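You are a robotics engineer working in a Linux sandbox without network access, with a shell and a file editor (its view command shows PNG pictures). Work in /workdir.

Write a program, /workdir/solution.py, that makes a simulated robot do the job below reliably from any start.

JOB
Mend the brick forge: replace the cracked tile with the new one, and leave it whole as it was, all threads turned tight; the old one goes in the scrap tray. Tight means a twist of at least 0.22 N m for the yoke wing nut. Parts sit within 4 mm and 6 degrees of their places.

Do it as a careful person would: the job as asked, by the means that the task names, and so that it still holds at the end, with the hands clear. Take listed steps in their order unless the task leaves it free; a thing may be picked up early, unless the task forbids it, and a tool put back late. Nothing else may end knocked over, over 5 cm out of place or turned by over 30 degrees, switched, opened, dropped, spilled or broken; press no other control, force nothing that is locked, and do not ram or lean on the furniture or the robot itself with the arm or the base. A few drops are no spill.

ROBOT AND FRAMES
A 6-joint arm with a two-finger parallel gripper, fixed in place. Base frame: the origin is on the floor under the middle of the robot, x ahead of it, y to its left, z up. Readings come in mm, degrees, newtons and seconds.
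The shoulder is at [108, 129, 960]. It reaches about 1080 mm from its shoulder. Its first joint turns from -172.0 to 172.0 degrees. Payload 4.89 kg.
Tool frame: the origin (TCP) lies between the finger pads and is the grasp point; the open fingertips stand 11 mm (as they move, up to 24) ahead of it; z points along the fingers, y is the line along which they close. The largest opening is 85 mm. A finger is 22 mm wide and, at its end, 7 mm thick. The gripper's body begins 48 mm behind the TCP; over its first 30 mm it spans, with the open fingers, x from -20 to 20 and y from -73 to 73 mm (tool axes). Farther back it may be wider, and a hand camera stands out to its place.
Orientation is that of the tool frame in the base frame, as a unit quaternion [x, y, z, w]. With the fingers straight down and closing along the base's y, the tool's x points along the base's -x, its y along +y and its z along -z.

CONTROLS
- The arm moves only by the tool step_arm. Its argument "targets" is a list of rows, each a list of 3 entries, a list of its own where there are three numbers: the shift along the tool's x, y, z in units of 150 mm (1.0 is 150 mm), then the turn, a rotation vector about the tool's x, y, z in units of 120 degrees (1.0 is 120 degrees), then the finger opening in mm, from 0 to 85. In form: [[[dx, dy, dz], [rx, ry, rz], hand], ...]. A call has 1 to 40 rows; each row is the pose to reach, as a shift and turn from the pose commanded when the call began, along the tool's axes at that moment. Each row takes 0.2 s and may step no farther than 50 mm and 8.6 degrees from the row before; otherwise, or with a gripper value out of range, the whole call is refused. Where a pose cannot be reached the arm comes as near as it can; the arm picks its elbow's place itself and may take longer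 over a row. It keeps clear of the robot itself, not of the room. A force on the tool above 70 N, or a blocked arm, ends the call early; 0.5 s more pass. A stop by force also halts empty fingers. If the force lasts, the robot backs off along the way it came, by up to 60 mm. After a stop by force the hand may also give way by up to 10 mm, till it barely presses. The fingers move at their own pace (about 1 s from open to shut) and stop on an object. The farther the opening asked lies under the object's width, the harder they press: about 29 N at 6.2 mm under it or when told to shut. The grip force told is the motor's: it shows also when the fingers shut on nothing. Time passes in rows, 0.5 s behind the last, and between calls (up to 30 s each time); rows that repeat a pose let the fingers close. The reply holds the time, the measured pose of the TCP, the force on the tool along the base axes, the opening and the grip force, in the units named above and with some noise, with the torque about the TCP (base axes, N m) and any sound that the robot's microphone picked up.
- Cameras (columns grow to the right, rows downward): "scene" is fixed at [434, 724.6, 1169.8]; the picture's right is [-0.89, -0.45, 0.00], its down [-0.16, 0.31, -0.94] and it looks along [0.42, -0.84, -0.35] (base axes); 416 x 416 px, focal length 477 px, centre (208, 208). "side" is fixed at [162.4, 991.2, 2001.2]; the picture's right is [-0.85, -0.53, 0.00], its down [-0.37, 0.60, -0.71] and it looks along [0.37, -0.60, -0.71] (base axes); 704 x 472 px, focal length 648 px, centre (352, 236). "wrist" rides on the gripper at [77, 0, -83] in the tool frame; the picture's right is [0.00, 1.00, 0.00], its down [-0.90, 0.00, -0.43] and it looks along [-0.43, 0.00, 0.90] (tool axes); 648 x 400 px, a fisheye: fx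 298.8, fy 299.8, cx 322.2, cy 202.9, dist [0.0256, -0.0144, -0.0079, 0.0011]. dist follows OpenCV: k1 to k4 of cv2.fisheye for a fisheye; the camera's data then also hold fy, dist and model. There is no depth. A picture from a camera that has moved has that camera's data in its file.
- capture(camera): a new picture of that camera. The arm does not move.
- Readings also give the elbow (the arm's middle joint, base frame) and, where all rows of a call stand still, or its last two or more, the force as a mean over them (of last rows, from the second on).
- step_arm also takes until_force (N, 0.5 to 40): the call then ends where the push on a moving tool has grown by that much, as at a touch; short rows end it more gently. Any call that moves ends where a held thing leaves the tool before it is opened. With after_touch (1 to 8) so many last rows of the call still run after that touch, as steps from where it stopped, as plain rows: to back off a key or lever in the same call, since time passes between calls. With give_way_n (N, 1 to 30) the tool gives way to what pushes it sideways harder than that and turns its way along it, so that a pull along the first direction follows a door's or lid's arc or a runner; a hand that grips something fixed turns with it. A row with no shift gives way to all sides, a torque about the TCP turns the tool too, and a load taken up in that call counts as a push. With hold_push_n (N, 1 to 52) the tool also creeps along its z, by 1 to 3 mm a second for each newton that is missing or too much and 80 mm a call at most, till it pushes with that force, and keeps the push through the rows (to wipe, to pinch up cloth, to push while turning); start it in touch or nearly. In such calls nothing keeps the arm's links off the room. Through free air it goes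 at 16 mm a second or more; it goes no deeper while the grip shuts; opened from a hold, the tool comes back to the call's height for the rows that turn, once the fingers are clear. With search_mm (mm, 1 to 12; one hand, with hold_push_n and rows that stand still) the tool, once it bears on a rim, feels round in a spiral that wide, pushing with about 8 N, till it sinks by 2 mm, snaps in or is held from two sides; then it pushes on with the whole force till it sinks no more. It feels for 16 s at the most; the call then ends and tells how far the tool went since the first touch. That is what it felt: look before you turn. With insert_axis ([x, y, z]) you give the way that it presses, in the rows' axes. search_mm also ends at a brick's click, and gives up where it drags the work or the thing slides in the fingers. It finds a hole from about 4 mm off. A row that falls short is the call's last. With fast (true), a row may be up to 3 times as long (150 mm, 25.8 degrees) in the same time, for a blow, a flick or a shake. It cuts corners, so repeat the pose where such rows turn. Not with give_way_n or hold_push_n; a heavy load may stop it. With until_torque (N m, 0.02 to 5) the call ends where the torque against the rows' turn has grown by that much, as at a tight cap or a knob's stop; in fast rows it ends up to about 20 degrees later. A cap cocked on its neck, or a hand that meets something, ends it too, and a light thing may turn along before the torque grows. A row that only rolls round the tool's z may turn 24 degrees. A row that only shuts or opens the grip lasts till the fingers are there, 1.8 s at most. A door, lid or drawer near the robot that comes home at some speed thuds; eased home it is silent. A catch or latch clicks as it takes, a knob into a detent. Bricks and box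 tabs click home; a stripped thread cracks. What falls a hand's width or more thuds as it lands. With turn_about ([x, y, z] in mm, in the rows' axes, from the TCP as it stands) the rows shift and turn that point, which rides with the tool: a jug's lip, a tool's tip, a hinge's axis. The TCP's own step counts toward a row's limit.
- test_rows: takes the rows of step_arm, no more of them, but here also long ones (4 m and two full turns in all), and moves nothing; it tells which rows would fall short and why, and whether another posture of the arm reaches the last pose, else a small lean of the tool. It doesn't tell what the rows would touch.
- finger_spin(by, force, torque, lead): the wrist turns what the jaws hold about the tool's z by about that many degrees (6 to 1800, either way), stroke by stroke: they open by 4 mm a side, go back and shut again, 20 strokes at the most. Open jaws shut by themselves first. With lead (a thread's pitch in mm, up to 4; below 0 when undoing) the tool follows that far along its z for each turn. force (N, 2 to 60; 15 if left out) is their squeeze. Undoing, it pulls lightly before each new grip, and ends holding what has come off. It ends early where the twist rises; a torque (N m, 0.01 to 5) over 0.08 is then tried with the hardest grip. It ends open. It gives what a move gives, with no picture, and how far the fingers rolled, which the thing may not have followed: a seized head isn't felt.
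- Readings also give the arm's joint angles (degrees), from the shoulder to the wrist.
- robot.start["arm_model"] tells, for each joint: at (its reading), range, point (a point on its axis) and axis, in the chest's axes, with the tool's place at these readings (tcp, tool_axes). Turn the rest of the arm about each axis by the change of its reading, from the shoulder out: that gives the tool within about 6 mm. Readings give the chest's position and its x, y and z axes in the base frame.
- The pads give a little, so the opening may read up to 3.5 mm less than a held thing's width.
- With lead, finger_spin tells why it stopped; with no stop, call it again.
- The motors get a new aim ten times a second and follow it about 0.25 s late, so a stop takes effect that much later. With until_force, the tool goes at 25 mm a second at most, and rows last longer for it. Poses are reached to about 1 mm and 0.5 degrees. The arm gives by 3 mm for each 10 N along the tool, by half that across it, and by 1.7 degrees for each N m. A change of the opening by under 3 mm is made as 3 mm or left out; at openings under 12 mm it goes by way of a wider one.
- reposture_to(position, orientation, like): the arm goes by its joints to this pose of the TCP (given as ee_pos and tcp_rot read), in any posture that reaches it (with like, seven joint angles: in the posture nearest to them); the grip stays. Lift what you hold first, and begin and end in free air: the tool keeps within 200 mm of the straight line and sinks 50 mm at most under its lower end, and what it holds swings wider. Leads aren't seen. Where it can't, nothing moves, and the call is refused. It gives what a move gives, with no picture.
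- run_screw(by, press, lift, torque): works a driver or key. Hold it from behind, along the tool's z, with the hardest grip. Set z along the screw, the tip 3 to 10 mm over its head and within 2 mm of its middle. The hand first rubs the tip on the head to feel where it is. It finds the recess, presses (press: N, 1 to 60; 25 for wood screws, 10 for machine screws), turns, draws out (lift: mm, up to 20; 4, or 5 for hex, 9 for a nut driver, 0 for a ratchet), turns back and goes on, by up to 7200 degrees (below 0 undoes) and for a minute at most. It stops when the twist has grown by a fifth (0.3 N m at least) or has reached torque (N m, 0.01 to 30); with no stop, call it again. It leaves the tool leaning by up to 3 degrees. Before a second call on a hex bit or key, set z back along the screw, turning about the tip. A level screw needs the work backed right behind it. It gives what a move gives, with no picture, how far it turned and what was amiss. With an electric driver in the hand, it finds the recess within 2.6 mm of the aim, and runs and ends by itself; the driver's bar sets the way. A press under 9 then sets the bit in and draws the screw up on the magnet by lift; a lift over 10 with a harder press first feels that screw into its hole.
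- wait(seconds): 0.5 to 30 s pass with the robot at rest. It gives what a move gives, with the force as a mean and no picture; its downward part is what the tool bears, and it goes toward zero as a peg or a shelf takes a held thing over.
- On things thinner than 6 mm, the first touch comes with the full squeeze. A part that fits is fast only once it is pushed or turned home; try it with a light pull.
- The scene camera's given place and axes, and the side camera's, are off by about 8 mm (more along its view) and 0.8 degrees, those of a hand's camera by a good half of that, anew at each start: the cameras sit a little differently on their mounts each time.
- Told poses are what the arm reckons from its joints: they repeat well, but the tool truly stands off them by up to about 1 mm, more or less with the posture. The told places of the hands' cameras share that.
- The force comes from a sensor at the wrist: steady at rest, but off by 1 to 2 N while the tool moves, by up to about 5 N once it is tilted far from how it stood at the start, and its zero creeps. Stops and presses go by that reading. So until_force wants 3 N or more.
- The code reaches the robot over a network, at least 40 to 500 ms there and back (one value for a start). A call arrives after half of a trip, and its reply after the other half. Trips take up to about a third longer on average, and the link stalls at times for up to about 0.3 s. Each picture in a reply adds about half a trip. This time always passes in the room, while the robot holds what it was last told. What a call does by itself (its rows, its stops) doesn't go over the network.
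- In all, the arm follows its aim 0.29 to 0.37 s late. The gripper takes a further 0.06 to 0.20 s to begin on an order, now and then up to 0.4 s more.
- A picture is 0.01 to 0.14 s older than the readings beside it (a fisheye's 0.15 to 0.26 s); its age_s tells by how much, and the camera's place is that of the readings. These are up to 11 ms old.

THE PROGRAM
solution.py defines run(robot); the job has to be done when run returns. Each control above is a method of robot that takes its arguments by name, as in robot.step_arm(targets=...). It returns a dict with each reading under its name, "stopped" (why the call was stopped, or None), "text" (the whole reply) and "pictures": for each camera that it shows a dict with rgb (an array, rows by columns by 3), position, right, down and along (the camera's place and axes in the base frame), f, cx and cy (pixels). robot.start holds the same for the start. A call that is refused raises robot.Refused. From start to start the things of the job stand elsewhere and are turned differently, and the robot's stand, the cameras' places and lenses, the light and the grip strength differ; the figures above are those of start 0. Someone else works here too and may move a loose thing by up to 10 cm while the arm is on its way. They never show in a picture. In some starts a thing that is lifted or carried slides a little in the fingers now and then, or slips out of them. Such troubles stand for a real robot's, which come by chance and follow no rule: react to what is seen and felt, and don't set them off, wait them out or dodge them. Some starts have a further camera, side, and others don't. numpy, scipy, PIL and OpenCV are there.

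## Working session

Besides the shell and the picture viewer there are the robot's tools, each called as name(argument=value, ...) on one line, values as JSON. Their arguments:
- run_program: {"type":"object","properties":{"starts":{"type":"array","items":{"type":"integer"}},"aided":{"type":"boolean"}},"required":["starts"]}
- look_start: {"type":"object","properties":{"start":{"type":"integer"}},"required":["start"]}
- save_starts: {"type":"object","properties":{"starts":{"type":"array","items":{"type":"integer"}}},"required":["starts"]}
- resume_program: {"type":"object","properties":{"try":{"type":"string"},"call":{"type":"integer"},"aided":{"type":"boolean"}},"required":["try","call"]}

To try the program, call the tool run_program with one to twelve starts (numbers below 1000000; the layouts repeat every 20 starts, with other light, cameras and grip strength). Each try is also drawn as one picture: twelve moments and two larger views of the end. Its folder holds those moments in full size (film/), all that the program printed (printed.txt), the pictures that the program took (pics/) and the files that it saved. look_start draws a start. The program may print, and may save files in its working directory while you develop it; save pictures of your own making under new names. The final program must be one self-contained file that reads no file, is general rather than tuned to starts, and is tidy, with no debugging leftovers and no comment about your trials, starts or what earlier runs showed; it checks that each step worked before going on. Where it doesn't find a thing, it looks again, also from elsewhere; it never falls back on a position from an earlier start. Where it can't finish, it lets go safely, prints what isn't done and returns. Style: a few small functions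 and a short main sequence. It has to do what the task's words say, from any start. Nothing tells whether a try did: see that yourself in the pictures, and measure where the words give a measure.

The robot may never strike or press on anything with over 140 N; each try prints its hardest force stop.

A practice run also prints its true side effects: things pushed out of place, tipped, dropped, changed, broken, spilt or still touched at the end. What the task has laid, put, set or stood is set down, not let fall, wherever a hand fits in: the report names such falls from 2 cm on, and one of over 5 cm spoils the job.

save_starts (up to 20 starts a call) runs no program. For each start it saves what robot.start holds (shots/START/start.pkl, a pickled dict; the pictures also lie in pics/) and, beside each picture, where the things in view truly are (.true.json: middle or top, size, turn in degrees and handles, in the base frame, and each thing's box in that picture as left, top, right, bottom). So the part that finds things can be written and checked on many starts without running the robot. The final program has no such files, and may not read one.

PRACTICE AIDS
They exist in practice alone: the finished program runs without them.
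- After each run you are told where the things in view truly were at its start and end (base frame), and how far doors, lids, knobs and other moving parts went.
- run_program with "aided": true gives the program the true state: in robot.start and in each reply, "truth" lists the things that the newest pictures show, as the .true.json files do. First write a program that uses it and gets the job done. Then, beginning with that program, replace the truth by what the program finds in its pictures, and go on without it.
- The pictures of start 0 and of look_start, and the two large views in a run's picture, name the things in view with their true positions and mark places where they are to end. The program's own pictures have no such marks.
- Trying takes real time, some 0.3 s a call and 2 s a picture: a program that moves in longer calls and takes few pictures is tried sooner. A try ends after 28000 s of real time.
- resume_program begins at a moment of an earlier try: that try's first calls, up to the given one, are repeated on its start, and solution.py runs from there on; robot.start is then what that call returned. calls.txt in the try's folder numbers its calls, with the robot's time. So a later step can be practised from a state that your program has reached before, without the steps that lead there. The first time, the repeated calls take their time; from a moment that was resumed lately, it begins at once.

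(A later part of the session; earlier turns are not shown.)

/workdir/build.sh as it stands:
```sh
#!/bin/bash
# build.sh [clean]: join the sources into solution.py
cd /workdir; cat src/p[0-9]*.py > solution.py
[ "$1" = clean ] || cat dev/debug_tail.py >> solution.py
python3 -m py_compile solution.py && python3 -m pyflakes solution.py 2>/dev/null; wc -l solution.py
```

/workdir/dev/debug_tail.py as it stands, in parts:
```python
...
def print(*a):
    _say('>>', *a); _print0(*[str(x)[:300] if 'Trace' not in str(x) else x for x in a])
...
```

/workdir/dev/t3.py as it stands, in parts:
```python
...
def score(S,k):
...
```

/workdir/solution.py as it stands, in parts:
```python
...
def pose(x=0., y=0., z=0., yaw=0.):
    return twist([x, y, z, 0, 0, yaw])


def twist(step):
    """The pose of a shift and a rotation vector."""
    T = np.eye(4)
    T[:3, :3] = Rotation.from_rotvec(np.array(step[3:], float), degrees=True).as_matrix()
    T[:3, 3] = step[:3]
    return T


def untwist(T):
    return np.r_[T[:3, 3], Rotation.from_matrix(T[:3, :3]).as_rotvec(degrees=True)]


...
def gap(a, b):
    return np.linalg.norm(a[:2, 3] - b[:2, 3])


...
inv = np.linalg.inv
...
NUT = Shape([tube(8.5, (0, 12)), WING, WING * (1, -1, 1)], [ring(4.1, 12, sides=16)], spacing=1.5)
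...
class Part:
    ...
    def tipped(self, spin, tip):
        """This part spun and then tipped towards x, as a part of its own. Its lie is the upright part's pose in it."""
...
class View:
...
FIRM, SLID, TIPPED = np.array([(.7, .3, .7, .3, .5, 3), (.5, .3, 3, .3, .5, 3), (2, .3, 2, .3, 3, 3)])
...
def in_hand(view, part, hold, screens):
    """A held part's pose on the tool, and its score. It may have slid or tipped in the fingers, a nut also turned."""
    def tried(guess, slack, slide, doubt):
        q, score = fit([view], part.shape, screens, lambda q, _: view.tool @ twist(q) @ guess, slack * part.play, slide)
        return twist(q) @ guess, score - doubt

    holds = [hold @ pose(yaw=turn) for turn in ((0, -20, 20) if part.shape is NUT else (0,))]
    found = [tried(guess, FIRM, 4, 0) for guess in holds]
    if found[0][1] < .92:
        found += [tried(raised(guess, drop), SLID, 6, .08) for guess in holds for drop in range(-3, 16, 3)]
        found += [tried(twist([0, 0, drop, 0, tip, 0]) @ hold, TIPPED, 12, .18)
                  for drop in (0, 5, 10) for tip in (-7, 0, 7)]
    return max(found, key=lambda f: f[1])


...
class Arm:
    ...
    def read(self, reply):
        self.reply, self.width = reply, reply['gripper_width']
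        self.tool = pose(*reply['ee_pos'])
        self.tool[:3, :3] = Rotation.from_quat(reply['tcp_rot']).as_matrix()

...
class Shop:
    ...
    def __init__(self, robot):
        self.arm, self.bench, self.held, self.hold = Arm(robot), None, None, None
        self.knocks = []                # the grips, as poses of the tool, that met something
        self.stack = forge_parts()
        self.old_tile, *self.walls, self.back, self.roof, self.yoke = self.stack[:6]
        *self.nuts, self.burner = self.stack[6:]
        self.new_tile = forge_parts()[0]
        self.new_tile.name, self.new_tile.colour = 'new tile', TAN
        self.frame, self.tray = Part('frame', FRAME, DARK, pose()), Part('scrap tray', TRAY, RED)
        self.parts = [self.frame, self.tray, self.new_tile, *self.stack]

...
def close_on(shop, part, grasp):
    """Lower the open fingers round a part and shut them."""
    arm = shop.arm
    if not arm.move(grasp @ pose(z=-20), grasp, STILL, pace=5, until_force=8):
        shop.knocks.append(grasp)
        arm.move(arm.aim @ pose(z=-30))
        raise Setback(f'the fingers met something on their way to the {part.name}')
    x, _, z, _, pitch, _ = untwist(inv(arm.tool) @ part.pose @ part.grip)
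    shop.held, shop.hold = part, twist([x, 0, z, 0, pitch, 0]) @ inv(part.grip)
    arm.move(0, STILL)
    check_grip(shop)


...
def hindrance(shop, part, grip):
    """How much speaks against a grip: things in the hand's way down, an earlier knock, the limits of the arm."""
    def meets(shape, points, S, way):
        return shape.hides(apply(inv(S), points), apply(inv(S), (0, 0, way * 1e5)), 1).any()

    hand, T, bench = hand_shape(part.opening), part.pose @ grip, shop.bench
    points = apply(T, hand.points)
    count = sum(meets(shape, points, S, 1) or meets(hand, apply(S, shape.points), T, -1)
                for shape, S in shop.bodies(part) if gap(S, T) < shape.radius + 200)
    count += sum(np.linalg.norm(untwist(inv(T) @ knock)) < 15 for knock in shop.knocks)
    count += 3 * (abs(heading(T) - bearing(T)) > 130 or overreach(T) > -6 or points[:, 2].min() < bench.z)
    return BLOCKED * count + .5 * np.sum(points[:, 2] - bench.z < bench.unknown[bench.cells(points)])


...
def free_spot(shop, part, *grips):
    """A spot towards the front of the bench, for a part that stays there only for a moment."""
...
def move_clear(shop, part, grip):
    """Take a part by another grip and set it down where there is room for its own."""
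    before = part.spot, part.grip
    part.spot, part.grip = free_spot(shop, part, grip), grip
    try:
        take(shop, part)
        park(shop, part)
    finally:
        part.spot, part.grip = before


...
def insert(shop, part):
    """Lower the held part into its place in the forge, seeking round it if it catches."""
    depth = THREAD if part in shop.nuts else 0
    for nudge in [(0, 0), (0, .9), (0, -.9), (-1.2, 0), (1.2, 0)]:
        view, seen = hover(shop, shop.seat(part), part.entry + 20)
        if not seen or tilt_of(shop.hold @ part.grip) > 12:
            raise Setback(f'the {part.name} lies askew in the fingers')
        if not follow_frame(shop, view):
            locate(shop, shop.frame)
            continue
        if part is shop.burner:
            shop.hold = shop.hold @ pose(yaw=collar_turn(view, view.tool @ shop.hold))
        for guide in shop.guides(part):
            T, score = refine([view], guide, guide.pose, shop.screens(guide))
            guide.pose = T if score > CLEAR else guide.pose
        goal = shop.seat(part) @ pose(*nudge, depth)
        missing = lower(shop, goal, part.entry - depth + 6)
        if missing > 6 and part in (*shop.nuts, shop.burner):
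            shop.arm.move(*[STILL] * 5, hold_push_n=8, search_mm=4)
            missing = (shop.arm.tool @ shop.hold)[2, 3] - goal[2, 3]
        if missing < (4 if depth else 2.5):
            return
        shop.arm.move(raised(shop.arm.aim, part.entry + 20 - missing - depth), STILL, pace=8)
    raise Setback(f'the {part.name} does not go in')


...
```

```bash
cd /workdir; python3 - <<'E'
import re
def sub(f,a,b):
    s=open(f).read(); assert s.count(a)==1,(f,a,s.count(a)); open(f,'w').write(s.replace(a,b))
import glob
p2=glob.glob('src/p2*')[0]; p5=glob.glob('src/p5*')[0]; p6=glob.glob('src/p6*')[0]
sub(p2,'''    """A held part's pose on the tool, and its score. It may have slid or tipped in the fingers, a nut also turned."""''',
'''    """A held part's pose on the tool, and its score. It may have slid in the fingers, a nut turned, others tipped."""''')
sub(p2,'''    holds = [hold @ pose(yaw=turn) for turn in ((0, -20, 20) if part.shape is NUT else (0,))]
''','''    turns, tips = ((0, -20, 20), ()) if part.shape is NUT else ((0,), (-7, 0, 7))
    holds = [hold @ pose(yaw=turn) for turn in turns]
''')
sub(p2,'''        found += [tried(twist([0, 0, drop, 0, tip, 0]) @ hold, TIPPED, 12, .18)
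                  for drop in (0, 5, 10) for tip in (-7, 0, 7)]
''','''        found += [tried(twist([0, 0, drop, 0, tip, 0]) @ hold, TIPPED, 12, .18) for drop in (0, 5, 10) for tip in tips]
''')
sub(p5,'''        self.knocks = []                # the grips, as poses of the tool, that met something
''','''        self.spent = []                 # the grips, as poses of the tool, that are not to be tried again
''')
sub(p6,'''        shop.knocks.append(grasp)
''','''        shop.spent.append(grasp)
''')
sub(p6,'''things in the hand's way down, an earlier knock, the limits of the arm."""''','''things in the hand's way down, an earlier try, the limits of the arm."""''')
sub(p6,'''    count += sum(np.linalg.norm(untwist(inv(T) @ knock)) < 15 for knock in shop.knocks)
''','''    count += any(np.linalg.norm(untwist(inv(T) @ spent)) < 15 for spent in shop.spent)
''')
sub(p6,'''    part.spot, part.grip = free_spot(shop, part, grip), grip
    try:
''','''    part.spot, part.grip = free_spot(shop, part, grip), grip
    shop.spent.append(part.pose @ grip)
    try:
''')
sub(p6,'''        if missing < (4 if depth else 2.5):
''','''        if missing < (4 if depth else 2.5) and gap(shop.arm.tool @ shop.hold, goal) < 5:
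''')
E
grep -n "knock" src/* dev/debug_tail.py dev/inject*.py; ./build.sh; awk 'length>120' solution.py; cat dev/inject2.py; cat dev/debug_tail.py
```

```text
1354 solution.py
    return {'poses': {p.name: (p.pose, p.seated, p.spot, p.seat) for p in shop.parts}, 'held': shop.held and shop.held.name, 'hold': shop.hold,
            'mount': shop.arm.camera.mount, 'tint': shop.arm.camera.tint, 'aim': shop.arm.aim, 'opening': shop.arm.opening}
    with open('trace.txt', 'a') as f: _print0(f"[{_S['shop'].arm.reply['time']:.0f}s c{len(_L['calls'])} p{len(_L['looks'])}]", *a, file=f)
    _L['looks'].append(dict(tool=v.tool, width=self.width, truth=self.reply.get('truth'), call=len(_L['calls']), **_state(_S['shop'])))
    _L['calls'].append(('move', len(rows), stops, rows[-1], self.tool, self.width, r['contact_force'], r['ft_torque'], r['stopped'], r['text'], r['time']))
    if (not done and not stops) or 'thud' in r['text'] or 'crack' in r['text'].replace('cracked tile', ''): _say('!!', r['stopped'], '|', r['text'][:260].replace('\n', ' '))
    return f"see {p.name} {'' if r else 'NO '}{_fits(fits)} moved{_d(b['poses'][p.name][0], p.pose)}" + (f" seat{_d(shop.seat(p), p.pose)} frame{_d(b['poses']['frame'][0], shop.frame.pose)}" if p.seated else '')
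_wrap('hover', lambda shop, a, r, fits, b: f"hover {shop.held.name} {np.array(_S['scores']) * 100} hold{untwist(shop.hold @ shop.held.grip)}")
_wrap('follow_frame', lambda shop, a, r, fits, b: shop.held and f"  {_fits(fits)}{_d(b['poses']['frame'][0], shop.frame.pose)}")
_wrap('lower', lambda shop, a, r, fits, b: f"  lower {r:.1f} off{_d(a[0], shop.arm.tool @ shop.hold)} F{np.array(shop.arm.reply['contact_force'])}")
_wrap('survey', lambda shop, a, r, fits, b: f"survey forge {shop.frame.pose[:3, 3]} {yaw_of(shop.frame.pose):.1f} mount {shop.arm.camera.mount[:3, 3]} tile {shop.new_tile.pose[:2, 3]} tray {shop.tray.pose[:2, 3]}")
    g = _fg(shop, part); _say('GRIP', part.name, untwist(inv(part.grip) @ g), hindrance(shop, part, part.grip), hindrance(shop, part, g)); return g


# ---- injected topples (development only)
_stand2, _att2 = stand, attempt
def attempt(shop, step, part):
    if 'rng' not in _S: _S['rng'] = np.random.default_rng(int(shop.frame.pose[0, 3] * 1000))
    _S['topple'] = step.__name__ == 'remove' and part.name in TOPPLE
    _att2(shop, step, part)
    if step.__name__ == 'remove' and part.name == LAST: raise Trouble('test stop')
def stand(shop, part):
    if not _S.get('topple'): return _stand2(shop, part)
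    _S['topple'] = False
    if part is shop.back:
        old = part.spot; part.spot = free_spot(shop, part); hover(shop, part.spot, 90); _stand2(shop, part)
        way = _S['rng'].choice([-1, 1]); G = level(part.pose) @ part.grip
        shop.arm.move(0, STILL); travel(shop, level(part.pose) @ pose(-way * 32, 0, 14) @ part.grip)
        shop.arm.move(level(part.pose) @ pose(way * 22, 0, 14) @ part.grip, STILL, pace=12); shop.arm.move(raised(shop.arm.aim, 60), 60, STILL)
        part.spot = old; _say('INJECT push', way); raise Setback('injected')
    rng = _S['rng']; tops = shop.bench.skyline(shop.bodies(), 10) + 500 * shop.bench.front
    L = part.shape.height + 25
    cost = [(np.count_nonzero(tops[shop.bench.cells(part.spot[:3, 3] + np.linspace(20, L, 12)[:, None] * (np.cos(a), np.sin(a), 0))]) + rng.random() * 1.5, a) for a in np.radians(np.arange(0, 360, 15) if part is shop.burner else yaw_of(part.spot) + np.arange(0, 360, 90))]
    a = min(cost)[1]; tip = 14 if part is shop.burner else 44 if abs(wrap(np.degrees(a) - yaw_of(part.spot), 180)) < 45 else 54
    goal = raised(twist([*part.spot[:3, 3], -np.sin(a) * tip, np.cos(a) * tip, 0]) @ pose(yaw=yaw_of(part.spot)), 22)
    shop.arm.move(goal @ inv(shop.hold), STILL, STILL)
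    shop.arm.move(85, STILL, raised(shop.arm.aim, 60), STILL, STILL)
    shop.held = None; part.pose = part.spot; part.spot = old if part is shop.back else part.spot; _say('INJECT topple', part.name, np.degrees(a))
    raise Setback('injected')
_hunt2 = hunt
def hunt(*a):
    r = _hunt2(*a); _say('HUNT', r[0][:3, 3], round(yaw_of(r[0])), round(tilt_of(r[0])), round(r[1], 2), r[2] is a[1], r[2].shape.height); return r


# ======== development only ========
import pickle as _pk, time as _time, traceback as _tb
_L = {'looks': [], 'calls': [], 'fits': []}
_S = {}
np.set_printoptions(precision=1, suppress=True, linewidth=200)
def _state(shop):
    return {'poses': {p.name: (p.pose, p.seated, p.spot, p.seat) for p in shop.parts}, 'held': shop.held and shop.held.name, 'hold': shop.hold,
            'mount': shop.arm.camera.mount, 'tint': shop.arm.camera.tint, 'aim': shop.arm.aim, 'opening': shop.arm.opening}
def _say(*a):
    with open('trace.txt', 'a') as f: _print0(f"[{_S['shop'].arm.reply['time']:.0f}s c{len(_L['calls'])} p{len(_L['looks'])}]", *a, file=f)
_print0 = print
def print(*a):
    _say('>>', *a); _print0(*[str(x)[:300] if 'Trace' not in str(x) else x for x in a])
_look0, _send0, _init0 = Arm.look, Arm.send, Shop.__init__
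def _init(self, robot):
    _init0(self, robot); _S['shop'] = self
def _look(self):
    v = _look0(self)
    _L['calls'].append(('look',))
    _L['looks'].append(dict(tool=v.tool, width=self.width, truth=self.reply.get('truth'), call=len(_L['calls']), **_state(_S['shop'])))
    return v
def _send(self, rows, **stops):
    done = _send0(self, rows, **stops); r = self.reply
    _L['calls'].append(('move', len(rows), stops, rows[-1], self.tool, self.width, r['contact_force'], r['ft_torque'], r['stopped'], r['text'], r['time']))
    if (not done and not stops) or 'thud' in r['text'] or 'crack' in r['text'].replace('cracked tile', ''): _say('!!', r['stopped'], '|', r['text'][:260].replace('\n', ' '))
    return done
Arm.look, Arm.send, Shop.__init__ = _look, _send, _init
_fit0, _hover0 = fit, hover
def fit(*a, **k):
    r = _fit0(*a, **k); _S.setdefault('scores', []).append(round(r[1], 2)); return r
def hover(*a):
    _S['scores'] = []; return _hover0(*a)
_refine0 = refine
def refine(view, part, guess, screens, *a, **k):
    T, s = _refine0(view, part, guess, screens, *a, **k)
    _L['fits'].append((len(_L['looks']), part.name, guess, T, s))
    return T, s
def _wrap(name, show):
    f = globals()[name]
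    def g(*a, **k):
        n = len(_L['fits']); shop = a[0]; before = _state(shop)
        r = f(*a, **k)
        text = show(shop, a[1:], r, _L['fits'][n:], before)
        if text: _say(text)
        return r
    g.__name__ = name; globals()[name] = g
def _d(A, B): return untwist(inv(A) @ B)[[0, 1, 2, 5]]
def _fits(fits): return ' '.join(f"{n.split()[-1]}:{s:.2f}" for _, n, _, _, s in fits)
def _show_sight(shop, a, r, fits, b):
    p = a[0]
    return f"see {p.name} {'' if r else 'NO '}{_fits(fits)} moved{_d(b['poses'][p.name][0], p.pose)}" + (f" seat{_d(shop.seat(p), p.pose)} frame{_d(b['poses']['frame'][0], shop.frame.pose)}" if p.seated else '')
_wrap('sight', _show_sight)
_wrap('hover', lambda shop, a, r, fits, b: f"hover {shop.held.name} {np.array(_S['scores']) * 100} hold{untwist(shop.hold @ shop.held.grip)}")
_wrap('follow_frame', lambda shop, a, r, fits, b: shop.held and f"  {_fits(fits)}{_d(b['poses']['frame'][0], shop.frame.pose)}")
_wrap('lower', lambda shop, a, r, fits, b: f"  lower {r:.1f} off{_d(a[0], shop.arm.tool @ shop.hold)} F{np.array(shop.arm.reply['contact_force'])}")
_wrap('survey', lambda shop, a, r, fits, b: f"survey forge {shop.frame.pose[:3, 3]} {yaw_of(shop.frame.pose):.1f} mount {shop.arm.camera.mount[:3, 3]} tile {shop.new_tile.pose[:2, 3]} tray {shop.tray.pose[:2, 3]}")
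_wrap('unscrew', lambda shop, a, r, fits, b: f"unscrewed, w {shop.arm.width}")
_wrap('tighten', lambda shop, a, r, fits, b: f"tight {shop.arm.reply['ft_torque']} rise {rise(shop, a[0]):.2f}")
_wrap('lifts', lambda shop, a, r, fits, b: f"  lifts {r}")
_attempt0 = attempt
def attempt(shop, step, part):
    if _S.get('skip', 0) > 0:
        _S['skip'] -= 1; _L.setdefault('steps', []).append(None); return
    _L.setdefault('steps', []).append((len(_L['calls']), part.name, step.__name__, _state(shop)))
    _attempt0(shop, step, part)
    if _S.get('stop') == len(_L['steps']) - 1: raise Trouble('test stop')
_run0 = run
def run(robot):
    try:
        _run0(robot)
    except Exception:
        print(_tb.format_exc()[-1500:])
    finally:
        b = _S['shop'].bench
        _L['bench'] = b and b.__dict__
        _pk.dump(_L, open('log.pkl', 'wb'))
_fg = freest_grip
def freest_grip(shop, part):
    g = _fg(shop, part); _say('GRIP', part.name, untwist(inv(part.grip) @ g), hindrance(shop, part, part.grip), hindrance(shop, part, g)); return g
```

```bash
cd /workdir; ./build.sh; cat dev/inject2.py >> solution.py; echo "TOPPLE, LAST = ('burner','back brick'), 'back brick'" >> solution.py
```

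```text
1354 solution.py
```

run_program(starts=[3,14,9,2], aided=true)

```text
start 3: the program ran to its end; ended at 953 s after 454 calls; force stops 0; side effects: caddy brush was pushed out of place; picture: runs/034_start3/film.png
truly, at the start (base frame, mm): brick forge frame middle [793.0, -20.0, 818.0], turned -76.0 degrees; new tile middle [761.0, 174.0, 750.0], turned -98.0 degrees; stepped wall brick middle [819.0, -53.0, 806.0], turned -76.0 degrees; stepped wall brick middle [801.0, 22.0, 806.0], turned 104.0 degrees; roof brick middle [810.0, -15.0, 876.0], turned -76.0 degrees; clamp yoke middle [810.0, -15.0, 879.0], turned -76.0 degrees; gas burner tube middle [810.0, -15.0, 935.0], turned -76.0 degrees; yoke wing nut middle [791.0, 62.0, 886.0], turned -76.0 degrees; yoke wing nut middle [829.0, -93.0, 886.0], turned -76.0 degrees; cracked tile middle [810.0, -15.0, 776.0], turned -76.0 degrees; scrap tray top [810.0, -285.0, 744.0], turned -90.0 degrees
truly, at the end (base frame, mm): brick forge frame middle [793.0, -20.0, 818.0], turned -76.0 degrees; new tile middle [761.0, 174.0, 750.0], turned -98.0 degrees; stepped wall brick middle [819.0, -53.0, 806.0], turned -76.0 degrees; stepped wall brick middle [800.0, 22.0, 806.0], turned 104.0 degrees; back brick middle [650.0, 272.0, 769.0], turned -135.0 degrees; roof brick middle [929.0, 186.0, 770.0], turned -15.0 degrees; clamp yoke middle [650.0, -191.0, 749.0], turned -90.0 degrees; gas burner tube middle [827.0, 249.0, 821.0], turned -64.0 degrees; yoke wing nut middle [721.0, 105.0, 751.0], turned -15.0 degrees; yoke wing nut middle [642.0, -47.0, 751.0], turned 31.0 degrees; cracked tile middle [810.0, -15.0, 776.0], turned -76.0 degrees; scrap tray top [810.0, -285.0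, 744.0], turned -90.0 degrees
Trying again: injected.
Trying again: the burner is not in the fingers.
Trying again: the burner had fallen or was moved.
Trying again: injected.
Trying again: the back brick had fallen or was moved.
Stopped: test stop. Not done: remove the back brick, remove the right wall, remove the left wall, remove the cracked tile, install the new tile, install the left wall, install the right wall, install the back brick, install the roof, install the yoke, install the left wing nut, install the right wing nut, clamp the yoke, install

start 14: the program ran to its end; ended at 1031 s after 452 calls; force stops 0; side effects: none; picture: runs/034_start14/film.png
truly, at the start (base frame, mm): brick forge frame middle [743.0, 75.0, 818.0], turned -77.0 degrees; new tile middle [654.0, 354.0, 750.0], turned 73.0 degrees; stepped wall brick middle [768.0, 41.0, 806.0], turned -77.0 degrees; stepped wall brick middle [751.0, 117.0, 806.0], turned 103.0 degrees; roof brick middle [759.0, 79.0, 876.0], turned -77.0 degrees; clamp yoke middle [759.0, 79.0, 879.0], turned -77.0 degrees; gas burner tube middle [759.0, 79.0, 935.0], turned -77.0 degrees; yoke wing nut middle [741.0, 157.0, 886.0], turned -77.0 degrees; yoke wing nut middle [778.0, 1.0, 886.0], turned -77.0 degrees; cracked tile middle [760.0, 79.0, 776.0], turned -77.0 degrees; scrap tray top [710.0, -135.0, 744.0], turned -90.0 degrees; scrap tray middle [710.0, -135.0, 755.0], turned -90.0 degrees
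truly, at the end (base frame, mm): brick forge frame middle [742.0, 75.0, 818.0], turned -77.0 degrees; new tile middle [654.0, 354.0, 750.0], turned 73.0 degrees; stepped wall brick middle [768.0, 41.0, 806.0], turned -77.0 degrees; stepped wall brick middle [750.0, 117.0, 806.0], turned 103.0 degrees; back brick middle [583.0, 263.0, 769.0], turned 16.0 degrees; roof brick middle [841.0, 303.0, 770.0], turned -60.0 degrees; clamp yoke middle [664.0, 215.0, 749.0], turned 15.0 degrees; gas burner tube middle [855.0, -114.0, 821.0], turned 6.0 degrees; yoke wing nut middle [552.0, 142.0, 751.0], turned -30.0 degrees; yoke wing nut middle [777.0, 383.0, 751.0], turned -29.0 degrees; cracked tile middle [759.0, 79.0, 776.0], turned -77.0 degrees; scrap tray top [710.0, -135.0, 744.0], turned -90.0 degrees; scrap tray middle [710.0, -135.0, 755.0], turned -90.0 degrees
Trying again: injected.
Trying again: the burner had fallen or was moved.
Trying again: injected.
Trying again: the back brick is not in the fingers.
Trying again: the back brick had fallen or was moved.
Stopped: test stop. Not done: remove the back brick, remove the right wall, remove the left wall, remove the cracked tile, install the new tile, install the left wall, install the right wall, install the back brick, install the roof, install the yoke, install the left wing nut, install the right wing nut, clamp the yoke, install

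start 9: the program ran to its end; ended at 981 s after 426 calls; force stops 0; side effects: none; picture: runs/034_start9/film.png
truly, at the start (base frame, mm): brick forge frame middle [799.0, 133.0, 818.0], turned -90.0 degrees; new tile middle [820.0, 392.0, 750.0], turned -173.0 degrees; stepped wall brick middle [817.0, 94.0, 806.0], turned -90.0 degrees; stepped wall brick middle [817.0, 172.0, 806.0], turned 90.0 degrees; roof brick middle [817.0, 133.0, 876.0], turned -90.0 degrees; clamp yoke middle [817.0, 133.0, 879.0], turned -90.0 degrees; gas burner tube middle [817.0, 133.0, 935.0], turned -90.0 degrees; yoke wing nut middle [817.0, 213.0, 886.0], turned -90.0 degrees; yoke wing nut middle [817.0, 53.0, 886.0], turned -90.0 degrees; cracked tile middle [817.0, 133.0, 776.0], turned -90.0 degrees; scrap tray top [760.0, -85.0, 744.0], turned -90.0 degrees; scrap tray middle [760.0, -85.0, 755.0], turned -90.0 degrees
truly, at the end (base frame, mm): brick forge frame middle [799.0, 133.0, 818.0], turned -90.0 degrees; new tile middle [819.0, 392.0, 750.0], turned -174.0 degrees; stepped wall brick middle [818.0, 94.0, 806.0], turned -90.0 degrees; stepped wall brick middle [817.0, 172.0, 806.0], turned 90.0 degrees; back brick middle [913.0, -3.0, 769.0], turned 180.0 degrees; roof brick middle [713.0, 332.0, 770.0], turned -165.0 degrees; clamp yoke middle [609.0, 228.0, 749.0], turned 90.0 degrees; gas burner tube middle [881.0, 278.0, 821.0], turned 80.0 degrees; yoke wing nut middle [913.0, -91.0, 751.0], turned 1.0 degrees; yoke wing nut middle [689.0, 21.0, 751.0], turned -16.0 degrees; cracked tile middle [817.0, 133.0, 776.0], turned -90.0 degrees; scrap tray top [760.0, -85.0, 744.0], turned -90.0 degrees; scrap tray middle [760.0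, -85.0, 755.0], turned -90.0 degrees
Trying again: injected.
Trying again: the burner had fallen or was moved.
Trying again: injected.
Trying again: the back brick had fallen or was moved.
Stopped: test stop. Not done: remove the back brick, remove the right wall, remove the left wall, remove the cracked tile, install the new tile, install the left wall, install the right wall, install the back brick, install the roof, install the yoke, install the left wing nut, install the right wing nut, clamp the yoke, install

start 2: the program ran to its end; ended at 1068 s after 448 calls; force stops 0; side effects: none; picture: runs/034_start2/film.png
truly, at the start (base frame, mm): brick forge frame middle [729.0, -10.0, 818.0], turned -122.0 degrees; new tile middle [779.0, 224.0, 750.0], turned -6.0 degrees; stepped wall brick middle [724.0, -52.0, 806.0], turned -122.0 degrees; stepped wall brick middle [765.0, 14.0, 806.0], turned 58.0 degrees; back brick middle [795.0, -50.0, 815.0], turned -122.0 degrees; roof brick middle [744.0, -19.0, 876.0], turned -122.0 degrees; clamp yoke middle [744.0, -19.0, 879.0], turned -122.0 degrees; gas burner tube middle [744.0, -19.0, 935.0], turned -122.0 degrees; yoke wing nut middle [786.0, 49.0, 886.0], turned -122.0 degrees; yoke wing nut middle [702.0, -87.0, 886.0], turned -122.0 degrees; cracked tile middle [744.0, -19.0, 776.0], turned -122.0 degrees; scrap tray top [810.0, -235.0, 744.0], turned -90.0 degrees; door middle [49.0, -596.0, 999.0], turned to 0.0 degrees (shut 0.0, open 100.0)
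truly, at the end (base frame, mm): brick forge frame middle [729.0, -10.0, 818.0], turned -122.0 degrees; new tile middle [779.0, 224.0, 750.0], turned -6.0 degrees; stepped wall brick middle [724.0, -52.0, 806.0], turned -122.0 degrees; stepped wall brick middle [765.0, 14.0, 806.0], turned 58.0 degrees; back brick middle [863.0, 118.0, 769.0], turned 150.0 degrees; roof brick middle [920.0, 230.0, 770.0], turned -75.0 degrees; clamp yoke middle [657.0, -219.0, 749.0], turned 90.0 degrees; gas burner tube middle [897.0, 46.0, 821.0], turned -60.0 degrees; yoke wing nut middle [640.0, 133.0, 751.0], turned 15.0 degrees; yoke wing nut middle [711.0, 261.0, 751.0], turned 31.0 degrees; cracked tile middle [744.0, -19.0, 776.0], turned -122.0 degrees; scrap tray top [810.0, -235.0, 744.0], turned -90.0 degrees
truly, parts that move: door turns from 0 (shut) to 100 (open) degrees: 0 at the start, 0 to 0 on the way, 0 at the end
Trying again: injected.
Trying again: the burner has moved.
Trying again: the burner had fallen or was moved.
Trying again: injected.
Trying again: the back brick had fallen or was moved.
Stopped: test stop. Not done: remove the back brick, remove the right wall, remove the left wall, remove the cracked tile, install the new tile, install the left wall, install the right wall, install the back brick, install the roof, install the yoke, install the left wing nut, install the right wing nut, clamp the yoke, install
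```

```bash
cd /workdir; cut -c1-220 runs/034_start3/trace.txt | head -60; ls runs/034_start3/film | head -20
```

```text
[26s c12 p6] survey forge [809.9 -14.5 740.5] 13.6 mount [ 79.8  -1.6 -87.1] tile [760.5 174.6] tray [ 810.3 -284.3]
[40s c15 p7] see burner frame:0.98 burner:0.81 burner:0.39 burner:0.39 burner:0.39 burner:0.81 burner:0.81 burner:0.81 moved[-1.  -0.2 -0.  -0. ] seat[-0.6  0.  -0.   0. ] frame[-0.4 -0.3  0.  -0. ]
[58s c24 p8] hover burner [75. 72. 74. 68. 66. 51. 36. 20. 40. 77. 47. 44. 74. 30. 20. 58. 33.] hold[-0.5 -0.1  0.4 -0.2 -0.1 -0. ]
[62s c26 p8] INJECT topple burner 165.0
[62s c26 p8] >> Trying again: injected.
[66s c30 p9] see burner NO burner:0.02 burner:0.30 burner:0.30 moved[0. 0. 0. 0.]
[70s c33 p10] see burner NO burner:0.02 burner:0.46 burner:0.47 moved[0. 0. 0. 0.]
[74s c36 p11] see burner NO burner:0.02 burner:0.36 burner:0.28 moved[0. 0. 0. 0.]
[79s c39 p12] see burner NO burner:0.02 burner:0.35 moved[0. 0. 0. 0.]
[83s c42 p13] see burner NO burner:0.02 burner:0.45 moved[0. 0. 0. 0.]
[98s c54 p17] HUNT [738.2 279.2 736.9] 162 5 0.95 False 42.0
[98s c54 p17] GRIP burner [  0.    6.9  -3.2  -0.  -34.3 176.7] 315.5 0.0
[134s c58 p18] see burner burner:0.97 moved[-0.6  0.4  0.   0.3]
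[142s c62 p18] !! stopped in row 5: the held thing left the tool; the commanded pose is now the measured one | time: 141.6 ee_pos: [739.7, 271.5, 846.9] tcp_rot: [0.163, 0.967, 0.195, -0.015] contact_force: [-0.7, -0.2, 
[145s c64 p18] >> Trying again: the burner is not in the fingers.
[150s c68 p19] see burner NO burner:0.08 burner:0.31 burner:0.31 moved[0. 0. 0. 0.]
[154s c71 p20] see burner NO burner:0.09 moved[0. 0. 0. 0.]
[158s c74 p21] see burner NO burner:0.03 moved[0. 0. 0. 0.]
[162s c77 p22] see burner NO burner:0.06 moved[0. 0. 0. 0.]
[166s c80 p23] see burner NO burner:0.02 burner:0.46 burner:0.46 moved[0. 0. 0. 0.]
[181s c92 p27] HUNT [734.1 265.  736. ] 169 5 0.96 False 42.0
[181s c92 p27] GRIP burner [  0.   0.   0.   0.   0. 180.] 311.5 11.5
[206s c96 p28] see burner burner:0.94 moved[ 0.1  0.3 -0.  -0.2]
[221s c102 p29] hover burner [66. 63. 67. 65. 66. 37. 23. 23. 55. 72. 40. 52. 70. 48. 44. 42. 48.] hold[ 0.4 -0.1 -0.2  0.  -1.   0.1]
[230s c105 p29]   lower -1.4 off[ 0.   0.3 -1.4  0.3] F[-1.1 -0.8 -2.8]
[235s c110 p30] see burner burner:0.68 burner:0.63 burner:0.45 burner:0.46 moved[ 0.2 -0.2 -0.1  0.3]
[239s c113 p31] see burner burner:0.69 burner:0.63 burner:0.39 burner:0.45 burner:0.63 burner:0.39 burner:0.45 moved[ 0.1 -0.  -0.1  0. ]
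[244s c117 p32] see burner burner:0.71 burner:0.41 burner:0.42 burner:0.45 burner:0.41 burner:0.42 burner:0.49 moved[-1.4  0.2  0.  -0. ]
[262s c123 p33] hover burner [62. 47. 61. 62. 63. 14. 10. 10. 22. 81. 34. 19. 53. 82. 15. 38. 83.] hold[ 2.2  0.   5.4 -0.2  6.9 -0. ]
[270s c126 p33]   lower -0.9 off[ 0.1  0.  -0.9  0.1] F[-0.8  0.1 -1.2]
[277s c131 p34] see burner burner:0.83 burner:0.82 burner:0.82 moved[ 0.4  6.5 -0.1  0. ]
[277s c131 p34] >> Trying again: the burner had fallen or was moved.
[282s c135 p35] see burner burner:0.76 burner:0.76 moved[-0.   0.1 -0.1  0. ]
[287s c139 p36] see burner burner:0.64 burner:0.64 burner:0.64 burner:0.64 burner:0.64 moved[-0.1  0.  -0.1 -0. ]
[302s c145 p37] hover burner [55. 34. 55. 54. 54. 50. 39. 33. 35. 42. 28. 38. 57. 34. 40. 50. 27.] hold[ 2.4  0.1  0.9  0.2 -0.1  0. ]
[312s c150 p37]   lower 5.1 off[-1.   0.2  5.1  0.1] F[-1.  -0.8 -2.6]
[318s c155 p38] see burner burner:0.69 burner:0.66 burner:0.27 burner:0.27 moved[ 1.7  0.1 -0.   0. ]
[324s c158 p39] see right wing nut frame:0.99 nut:0.99 moved[ 0.1 -0.1  0.  -0.2] seat[ 0.2 -0.1  0.  -0.1] frame[ 0.3  0.   0.  -0.1]
[455s c213 p39]   lifts True
[455s c213 p39] unscrewed, w 16.6
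[461s c217 p40] hover right wing nut [85. 57. 51. 82. 84. 85. 85. 36. 30. 29. 46. 57. 55. 29. 31. 15. 15. 48. 49. 29. 27. 16.  8. 11.] hold[ 0.9 -0.1 -0.7  0.1 -0.2  2. ]
[470s c220 p40]   lower 0.7 off[-0.1 -0.4  0.7 -0.2] F[-0.9 -0.5  0.2]
[475s c225 p41] see right wing nut nut:0.88 moved[-0.1  0.6  0.   1.4]
[481s c228 p42] see left wing nut frame:0.97 nut:0.82 nut:0.83 nut:0.40 moved[ 0.6 -0.1  0.  -0.1] seat[ 0.7 -0.9  0.  -0.2] frame[ 0.2 -0.8  0.   0. ]
[615s c283 p42]   lifts True
[615s c283 p42] unscrewed, w 16.6
[622s c287 p43] hover left wing nut [71. 57. 54. 71. 71. 72. 71. 39. 39. 40. 35. 58. 58. 29. 29. 24. 23. 55. 55. 57. 25. 30. 21. 11.] hold[ 0.1 -0.   0.7  0.  -0.3  3.3]
[631s c290 p43]   lower 0.5 off[-0.2  0.5  0.5 -0.1] F[-0.6 -1.4 -0.2]
[636s c295 p44] see left wing nut nut:0.94 moved[ 0.2 -0.6  0.   0.3]
[641s c298 p45] see yoke frame:0.98 yoke:0.92 moved[ 0.7 -0.8 -0.1  0.1] seat[ 0.2 -0.3 -0.1 -0.2] frame[-0.4  0.5  0.   0.3]
[657s c307 p46] hover yoke [85. 86. 85. 87. 50. 48. 40. 29. 42. 87. 60. 33. 47. 70. 34. 49. 42.] hold[-0.8 -0.2 -0.5  0.   0.4  0. ]
[665s c310 p46]   lower 0.4 off[ 0.   0.1  0.4 -0.2] F[-1.1 -0.7 -2.9]
[671s c315 p47] see yoke yoke:0.95 moved[-0.3  0.1 -0.1  0.1]
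[677s c318 p48] see roof frame:0.94 roof:0.93 moved[-0.1  0.3  0.3 -0.2] seat[-0.1 -0.1  0.3 -0.2] frame[ 0.1  0.3  0.  -0. ]
[692s c327 p49] hover roof [78. 55. 78. 70. 59. 55. 49. 33. 51. 77. 51. 55. 62. 86. 41. 60. 24.] hold[-0.8 -0.1 -0.1 -0.4 -0.3  0.1]
[701s c330 p49]   lower 0.4 off[0.9 1.  0.4 0.1] F[-0.6 -1.  -2.5]
[707s c335 p50] see roof roof:0.97 moved[-0.3  0.4  0.1 -0.1]
[714s c338 p51] see back brick frame:0.87 brick:0.94 moved[0.9 1.  0.1 0.1] seat[1.  0.2 0.1 0.4] frame[ 0.1 -0.4  0.  -0.3]
[733s c347 p52] hover back brick [99.] hold[-1.2  0.2  1.5 -0.2  0.8  0.3]
[739s c350 p53] hover back brick [97.] hold[-0.8  0.1  1.1 -0.1  1.1 -0.1]
00_0s.png
01_37s.png
02_72s.png
03_98s.png
04_171s.png
05_229s.png
06_319s.png
07_400s.png
08_551s.png
09_681s.png
10_885s.png
11_953s.png
```

View /workdir/runs/034_start3/film.png

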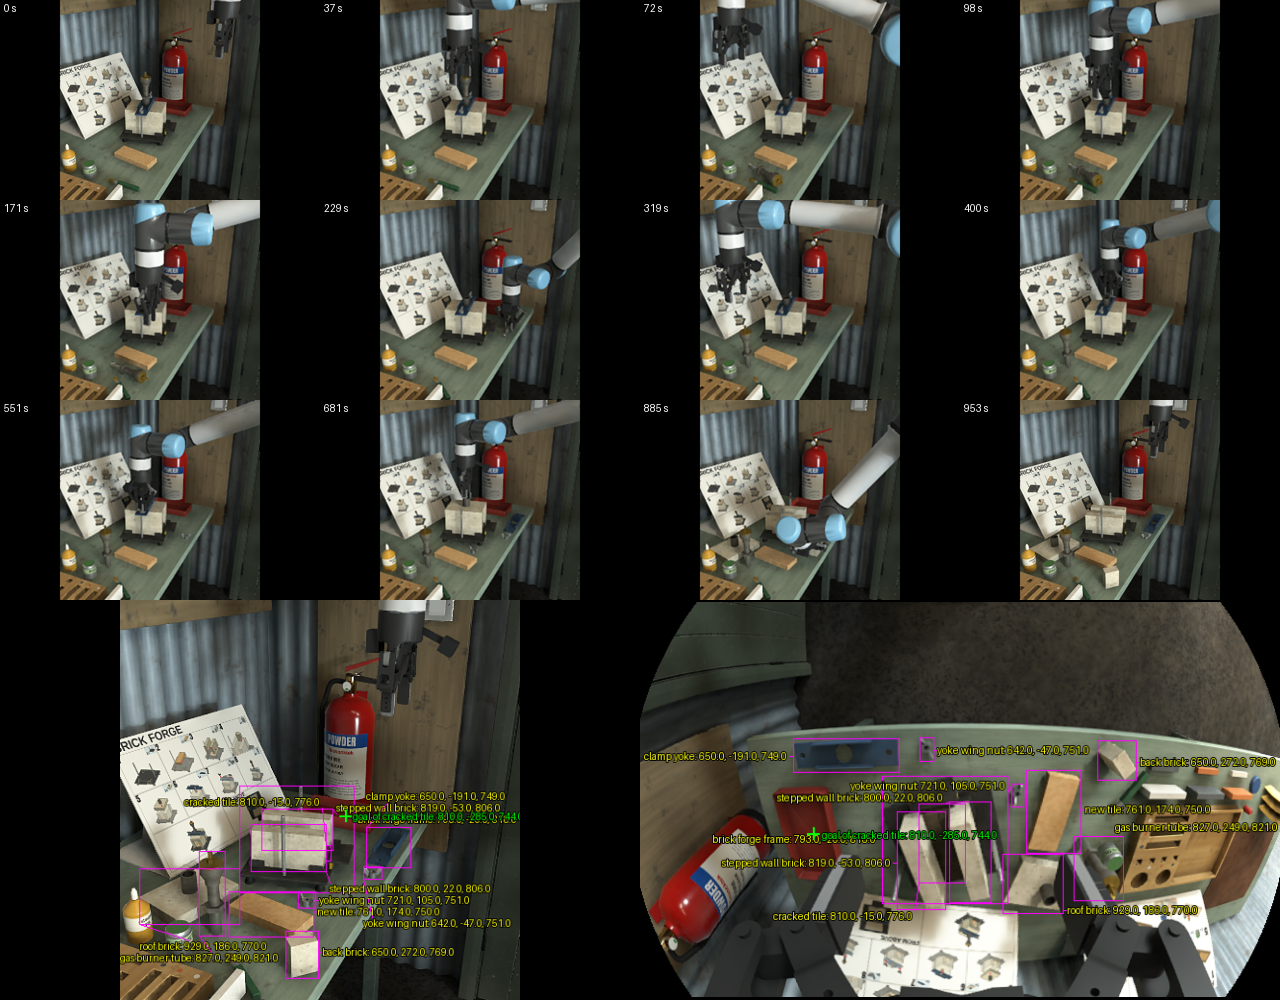

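```bash
cd /workdir; sed -n '60,90p' runs/034_start3/trace.txt | cut -c1-200; ls runs/034_start3/pics | wc -l; python3 - <<'E'
import cv2,glob,numpy as np
fs=sorted(glob.glob('runs/034_start3/pics/*wrist.png'))
print(len(fs), fs[:2])
idx=[1,9,14,24,54,56,58,60,len(fs)-1]
ims=[]
for i in idx:
    im=cv2.imread(fs[min(i,len(fs)-1)]); cv2.putText(im,str(i),(10,30),0,1,(0,255,255),2); ims.append(cv2.resize(im,None,fx=.75,fy=.75))
cv2.imwrite('/tmp/a.png',np.vstack([np.hstack(ims[k:k+3]) for k in (0,3,6)]))
E
```

```text
[739s c350 p53] hover back brick [97.] hold[-0.8  0.1  1.1 -0.1  1.1 -0.1]
[747s c353 p53]   lower -0.4 off[ 0.1  1.3 -0.4  0.4] F[-0.6 -1.   0.6]
[753s c358 p54] see back brick brick:0.97 moved[-0.1 -0.4 -0.  -0.4]
[763s c363 p54] INJECT push 1
[763s c363 p54] >> Trying again: injected.
[766s c367 p55] see back brick NO brick:0.13 brick:0.20 brick:0.58 brick:0.27 brick:0.20 brick:0.09 brick:0.41 brick:0.20 brick:0.09 brick:0.42 moved[ 0.  0.  0. -0.]
[772s c370 p56] see back brick NO brick:0.58 brick:0.62 brick:0.26 brick:0.37 brick:0.26 brick:0.50 brick:0.23 brick:0.28 brick:0.49 brick:0.23 moved[ 0.  0.  0. -0.]
[778s c373 p57] see back brick NO brick:0.23 brick:0.42 brick:0.23 brick:0.26 brick:0.33 brick:0.34 brick:0.49 brick:0.29 brick:0.31 brick:0.46 moved[ 0.  0.  0. -0.]
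[784s c376 p58] see back brick NO brick:0.08 brick:0.38 brick:0.43 brick:0.52 brick:0.17 brick:0.25 brick:0.52 brick:0.15 brick:0.26 moved[ 0.  0.  0. -0.]
[790s c379 p59] see back brick NO brick:0.10 brick:0.59 brick:0.34 brick:0.28 brick:0.47 brick:0.63 brick:0.47 brick:0.47 brick:0.63 brick:0.47 moved[ 0.  0.  0. -0.]
[806s c391 p63] HUNT [ 863.4 -205.2  755.2] 90 31 0.92 False 28.0
[806s c391 p63] GRIP back brick [12.  0.  0.  0.  0.  0.] 100.0 0.0
[843s c395 p64] see back brick brick:0.84 brick:0.57 brick:0.57 brick:0.57 brick:0.33 brick:0.57 moved[-0.2  0.9 -0.   0.1]
[859s c401 p65] hover back brick [99.] hold[-0.2  0.1  0.9  0.4 -0.1  0.3]
[868s c404 p65]   lower -0.3 off[-0.2 -0.5 -0.3 -0.3] F[-0.9 -0.8  0.7]
[873s c409 p66] see back brick brick:0.88 moved[-0.5  0.5 -0.1  0.1]
[876s c412 p67] see back brick brick:0.95 moved[-0.1  0.2 -0.   0.1]
[881s c416 p68] see back brick brick:1.00 moved[-0.1 -0.4 -0.3 -0.1]
[896s c422 p69] hover back brick [83. 84. 83. 83. 83. 40. 24. 31. 91. 83. 88. 91. 85. 88. 45. 35. 33.] hold[-0.2 -0.1  0.3  0.2 -0.1  0.7]
[905s c425 p69]   lower 0.3 off[ 0.4  0.5  0.3 -0.1] F[-0.6 -1.  -0.2]
[911s c430 p70] see back brick brick:0.97 moved[-0.3  0.3 -0.1  0.7]
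[911s c430 p70] >> Trying again: the back brick had fallen or was moved.
[918s c434 p71] see back brick brick:0.91 moved[-0.4  0.1 -0.   0.3]
[922s c438 p72] see back brick brick:0.94 moved[-0.1  0.1 -0.1  0. ]
[933s c444 p73] hover back brick [97.] hold[-1.4  0.1  1.8 -0.3  0.5  0.1]
[941s c447 p73]   lower -1.2 off[ 0.   0.6 -1.2  0.1] F[-1.  -1.2  0.1]
[947s c452 p74] see back brick brick:0.90 moved[ 0.3 -1.3 -0.1  0.4]
[947s c452 p74] >> Stopped: test stop. Not done: remove the back brick, remove the right wall, remove the left wall, remove the cracked tile, install the new tile, install the left wall, install the r
154
75 ['runs/034_start3/pics/000_wrist.png', 'runs/034_start3/pics/002_wrist.png']
```

View /tmp/a.png

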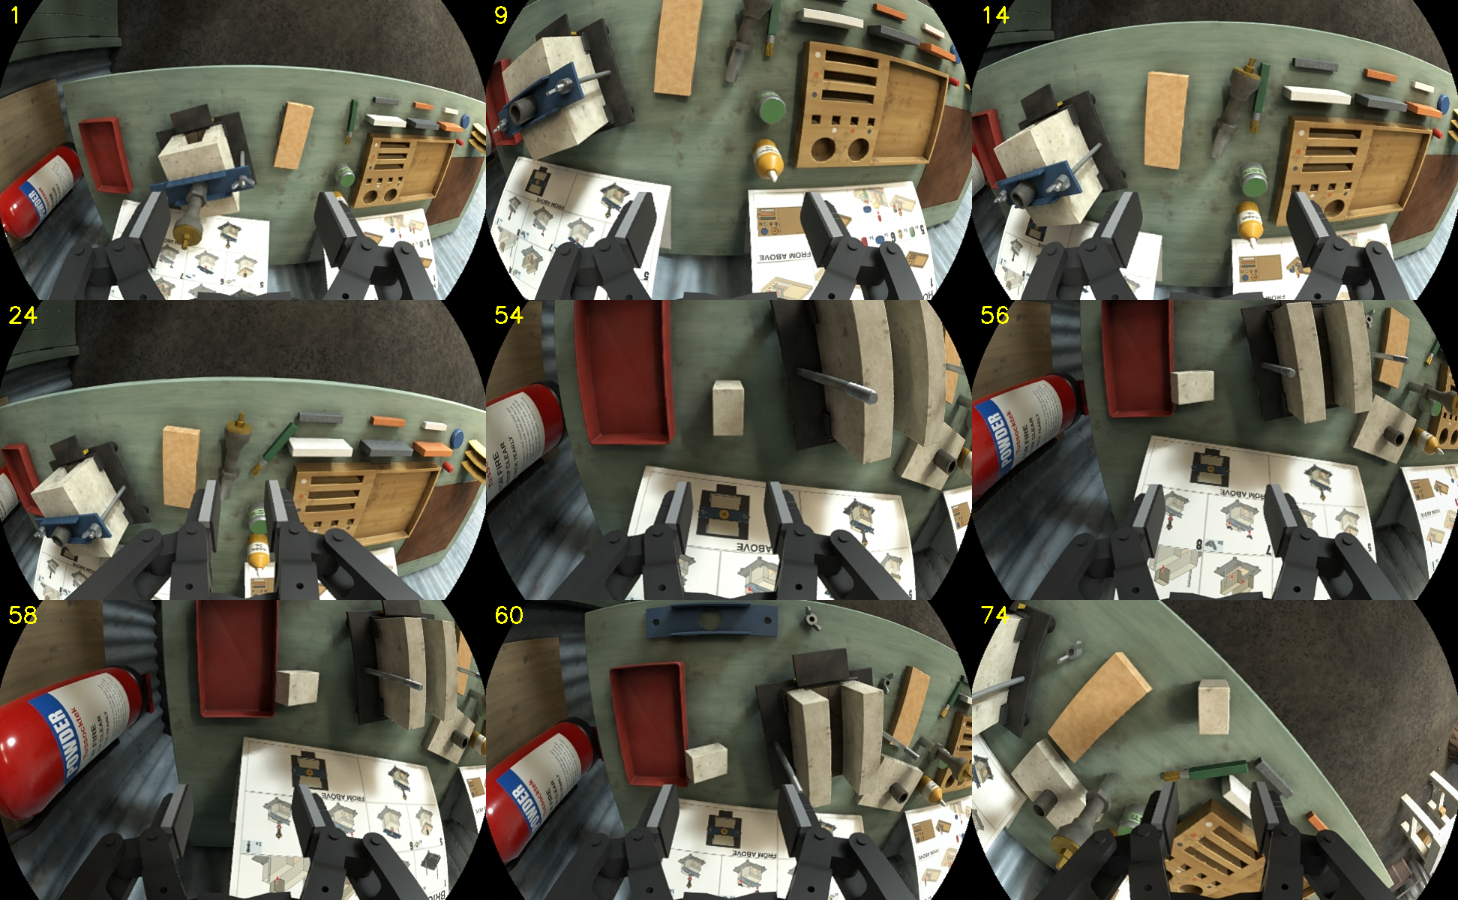

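```bash
cd /workdir; ./build.sh clean; awk 'length>120' solution.py; grep -n -i -E "debug|trial|start [0-9]|pickle|open\(|truth" solution.py; cp -r src dev/old/src_035; md5sum solution.py
```

```text
1273 solution.py
2f30dcfe6fddc6bcb36ddfed18f4b32b  solution.py
```

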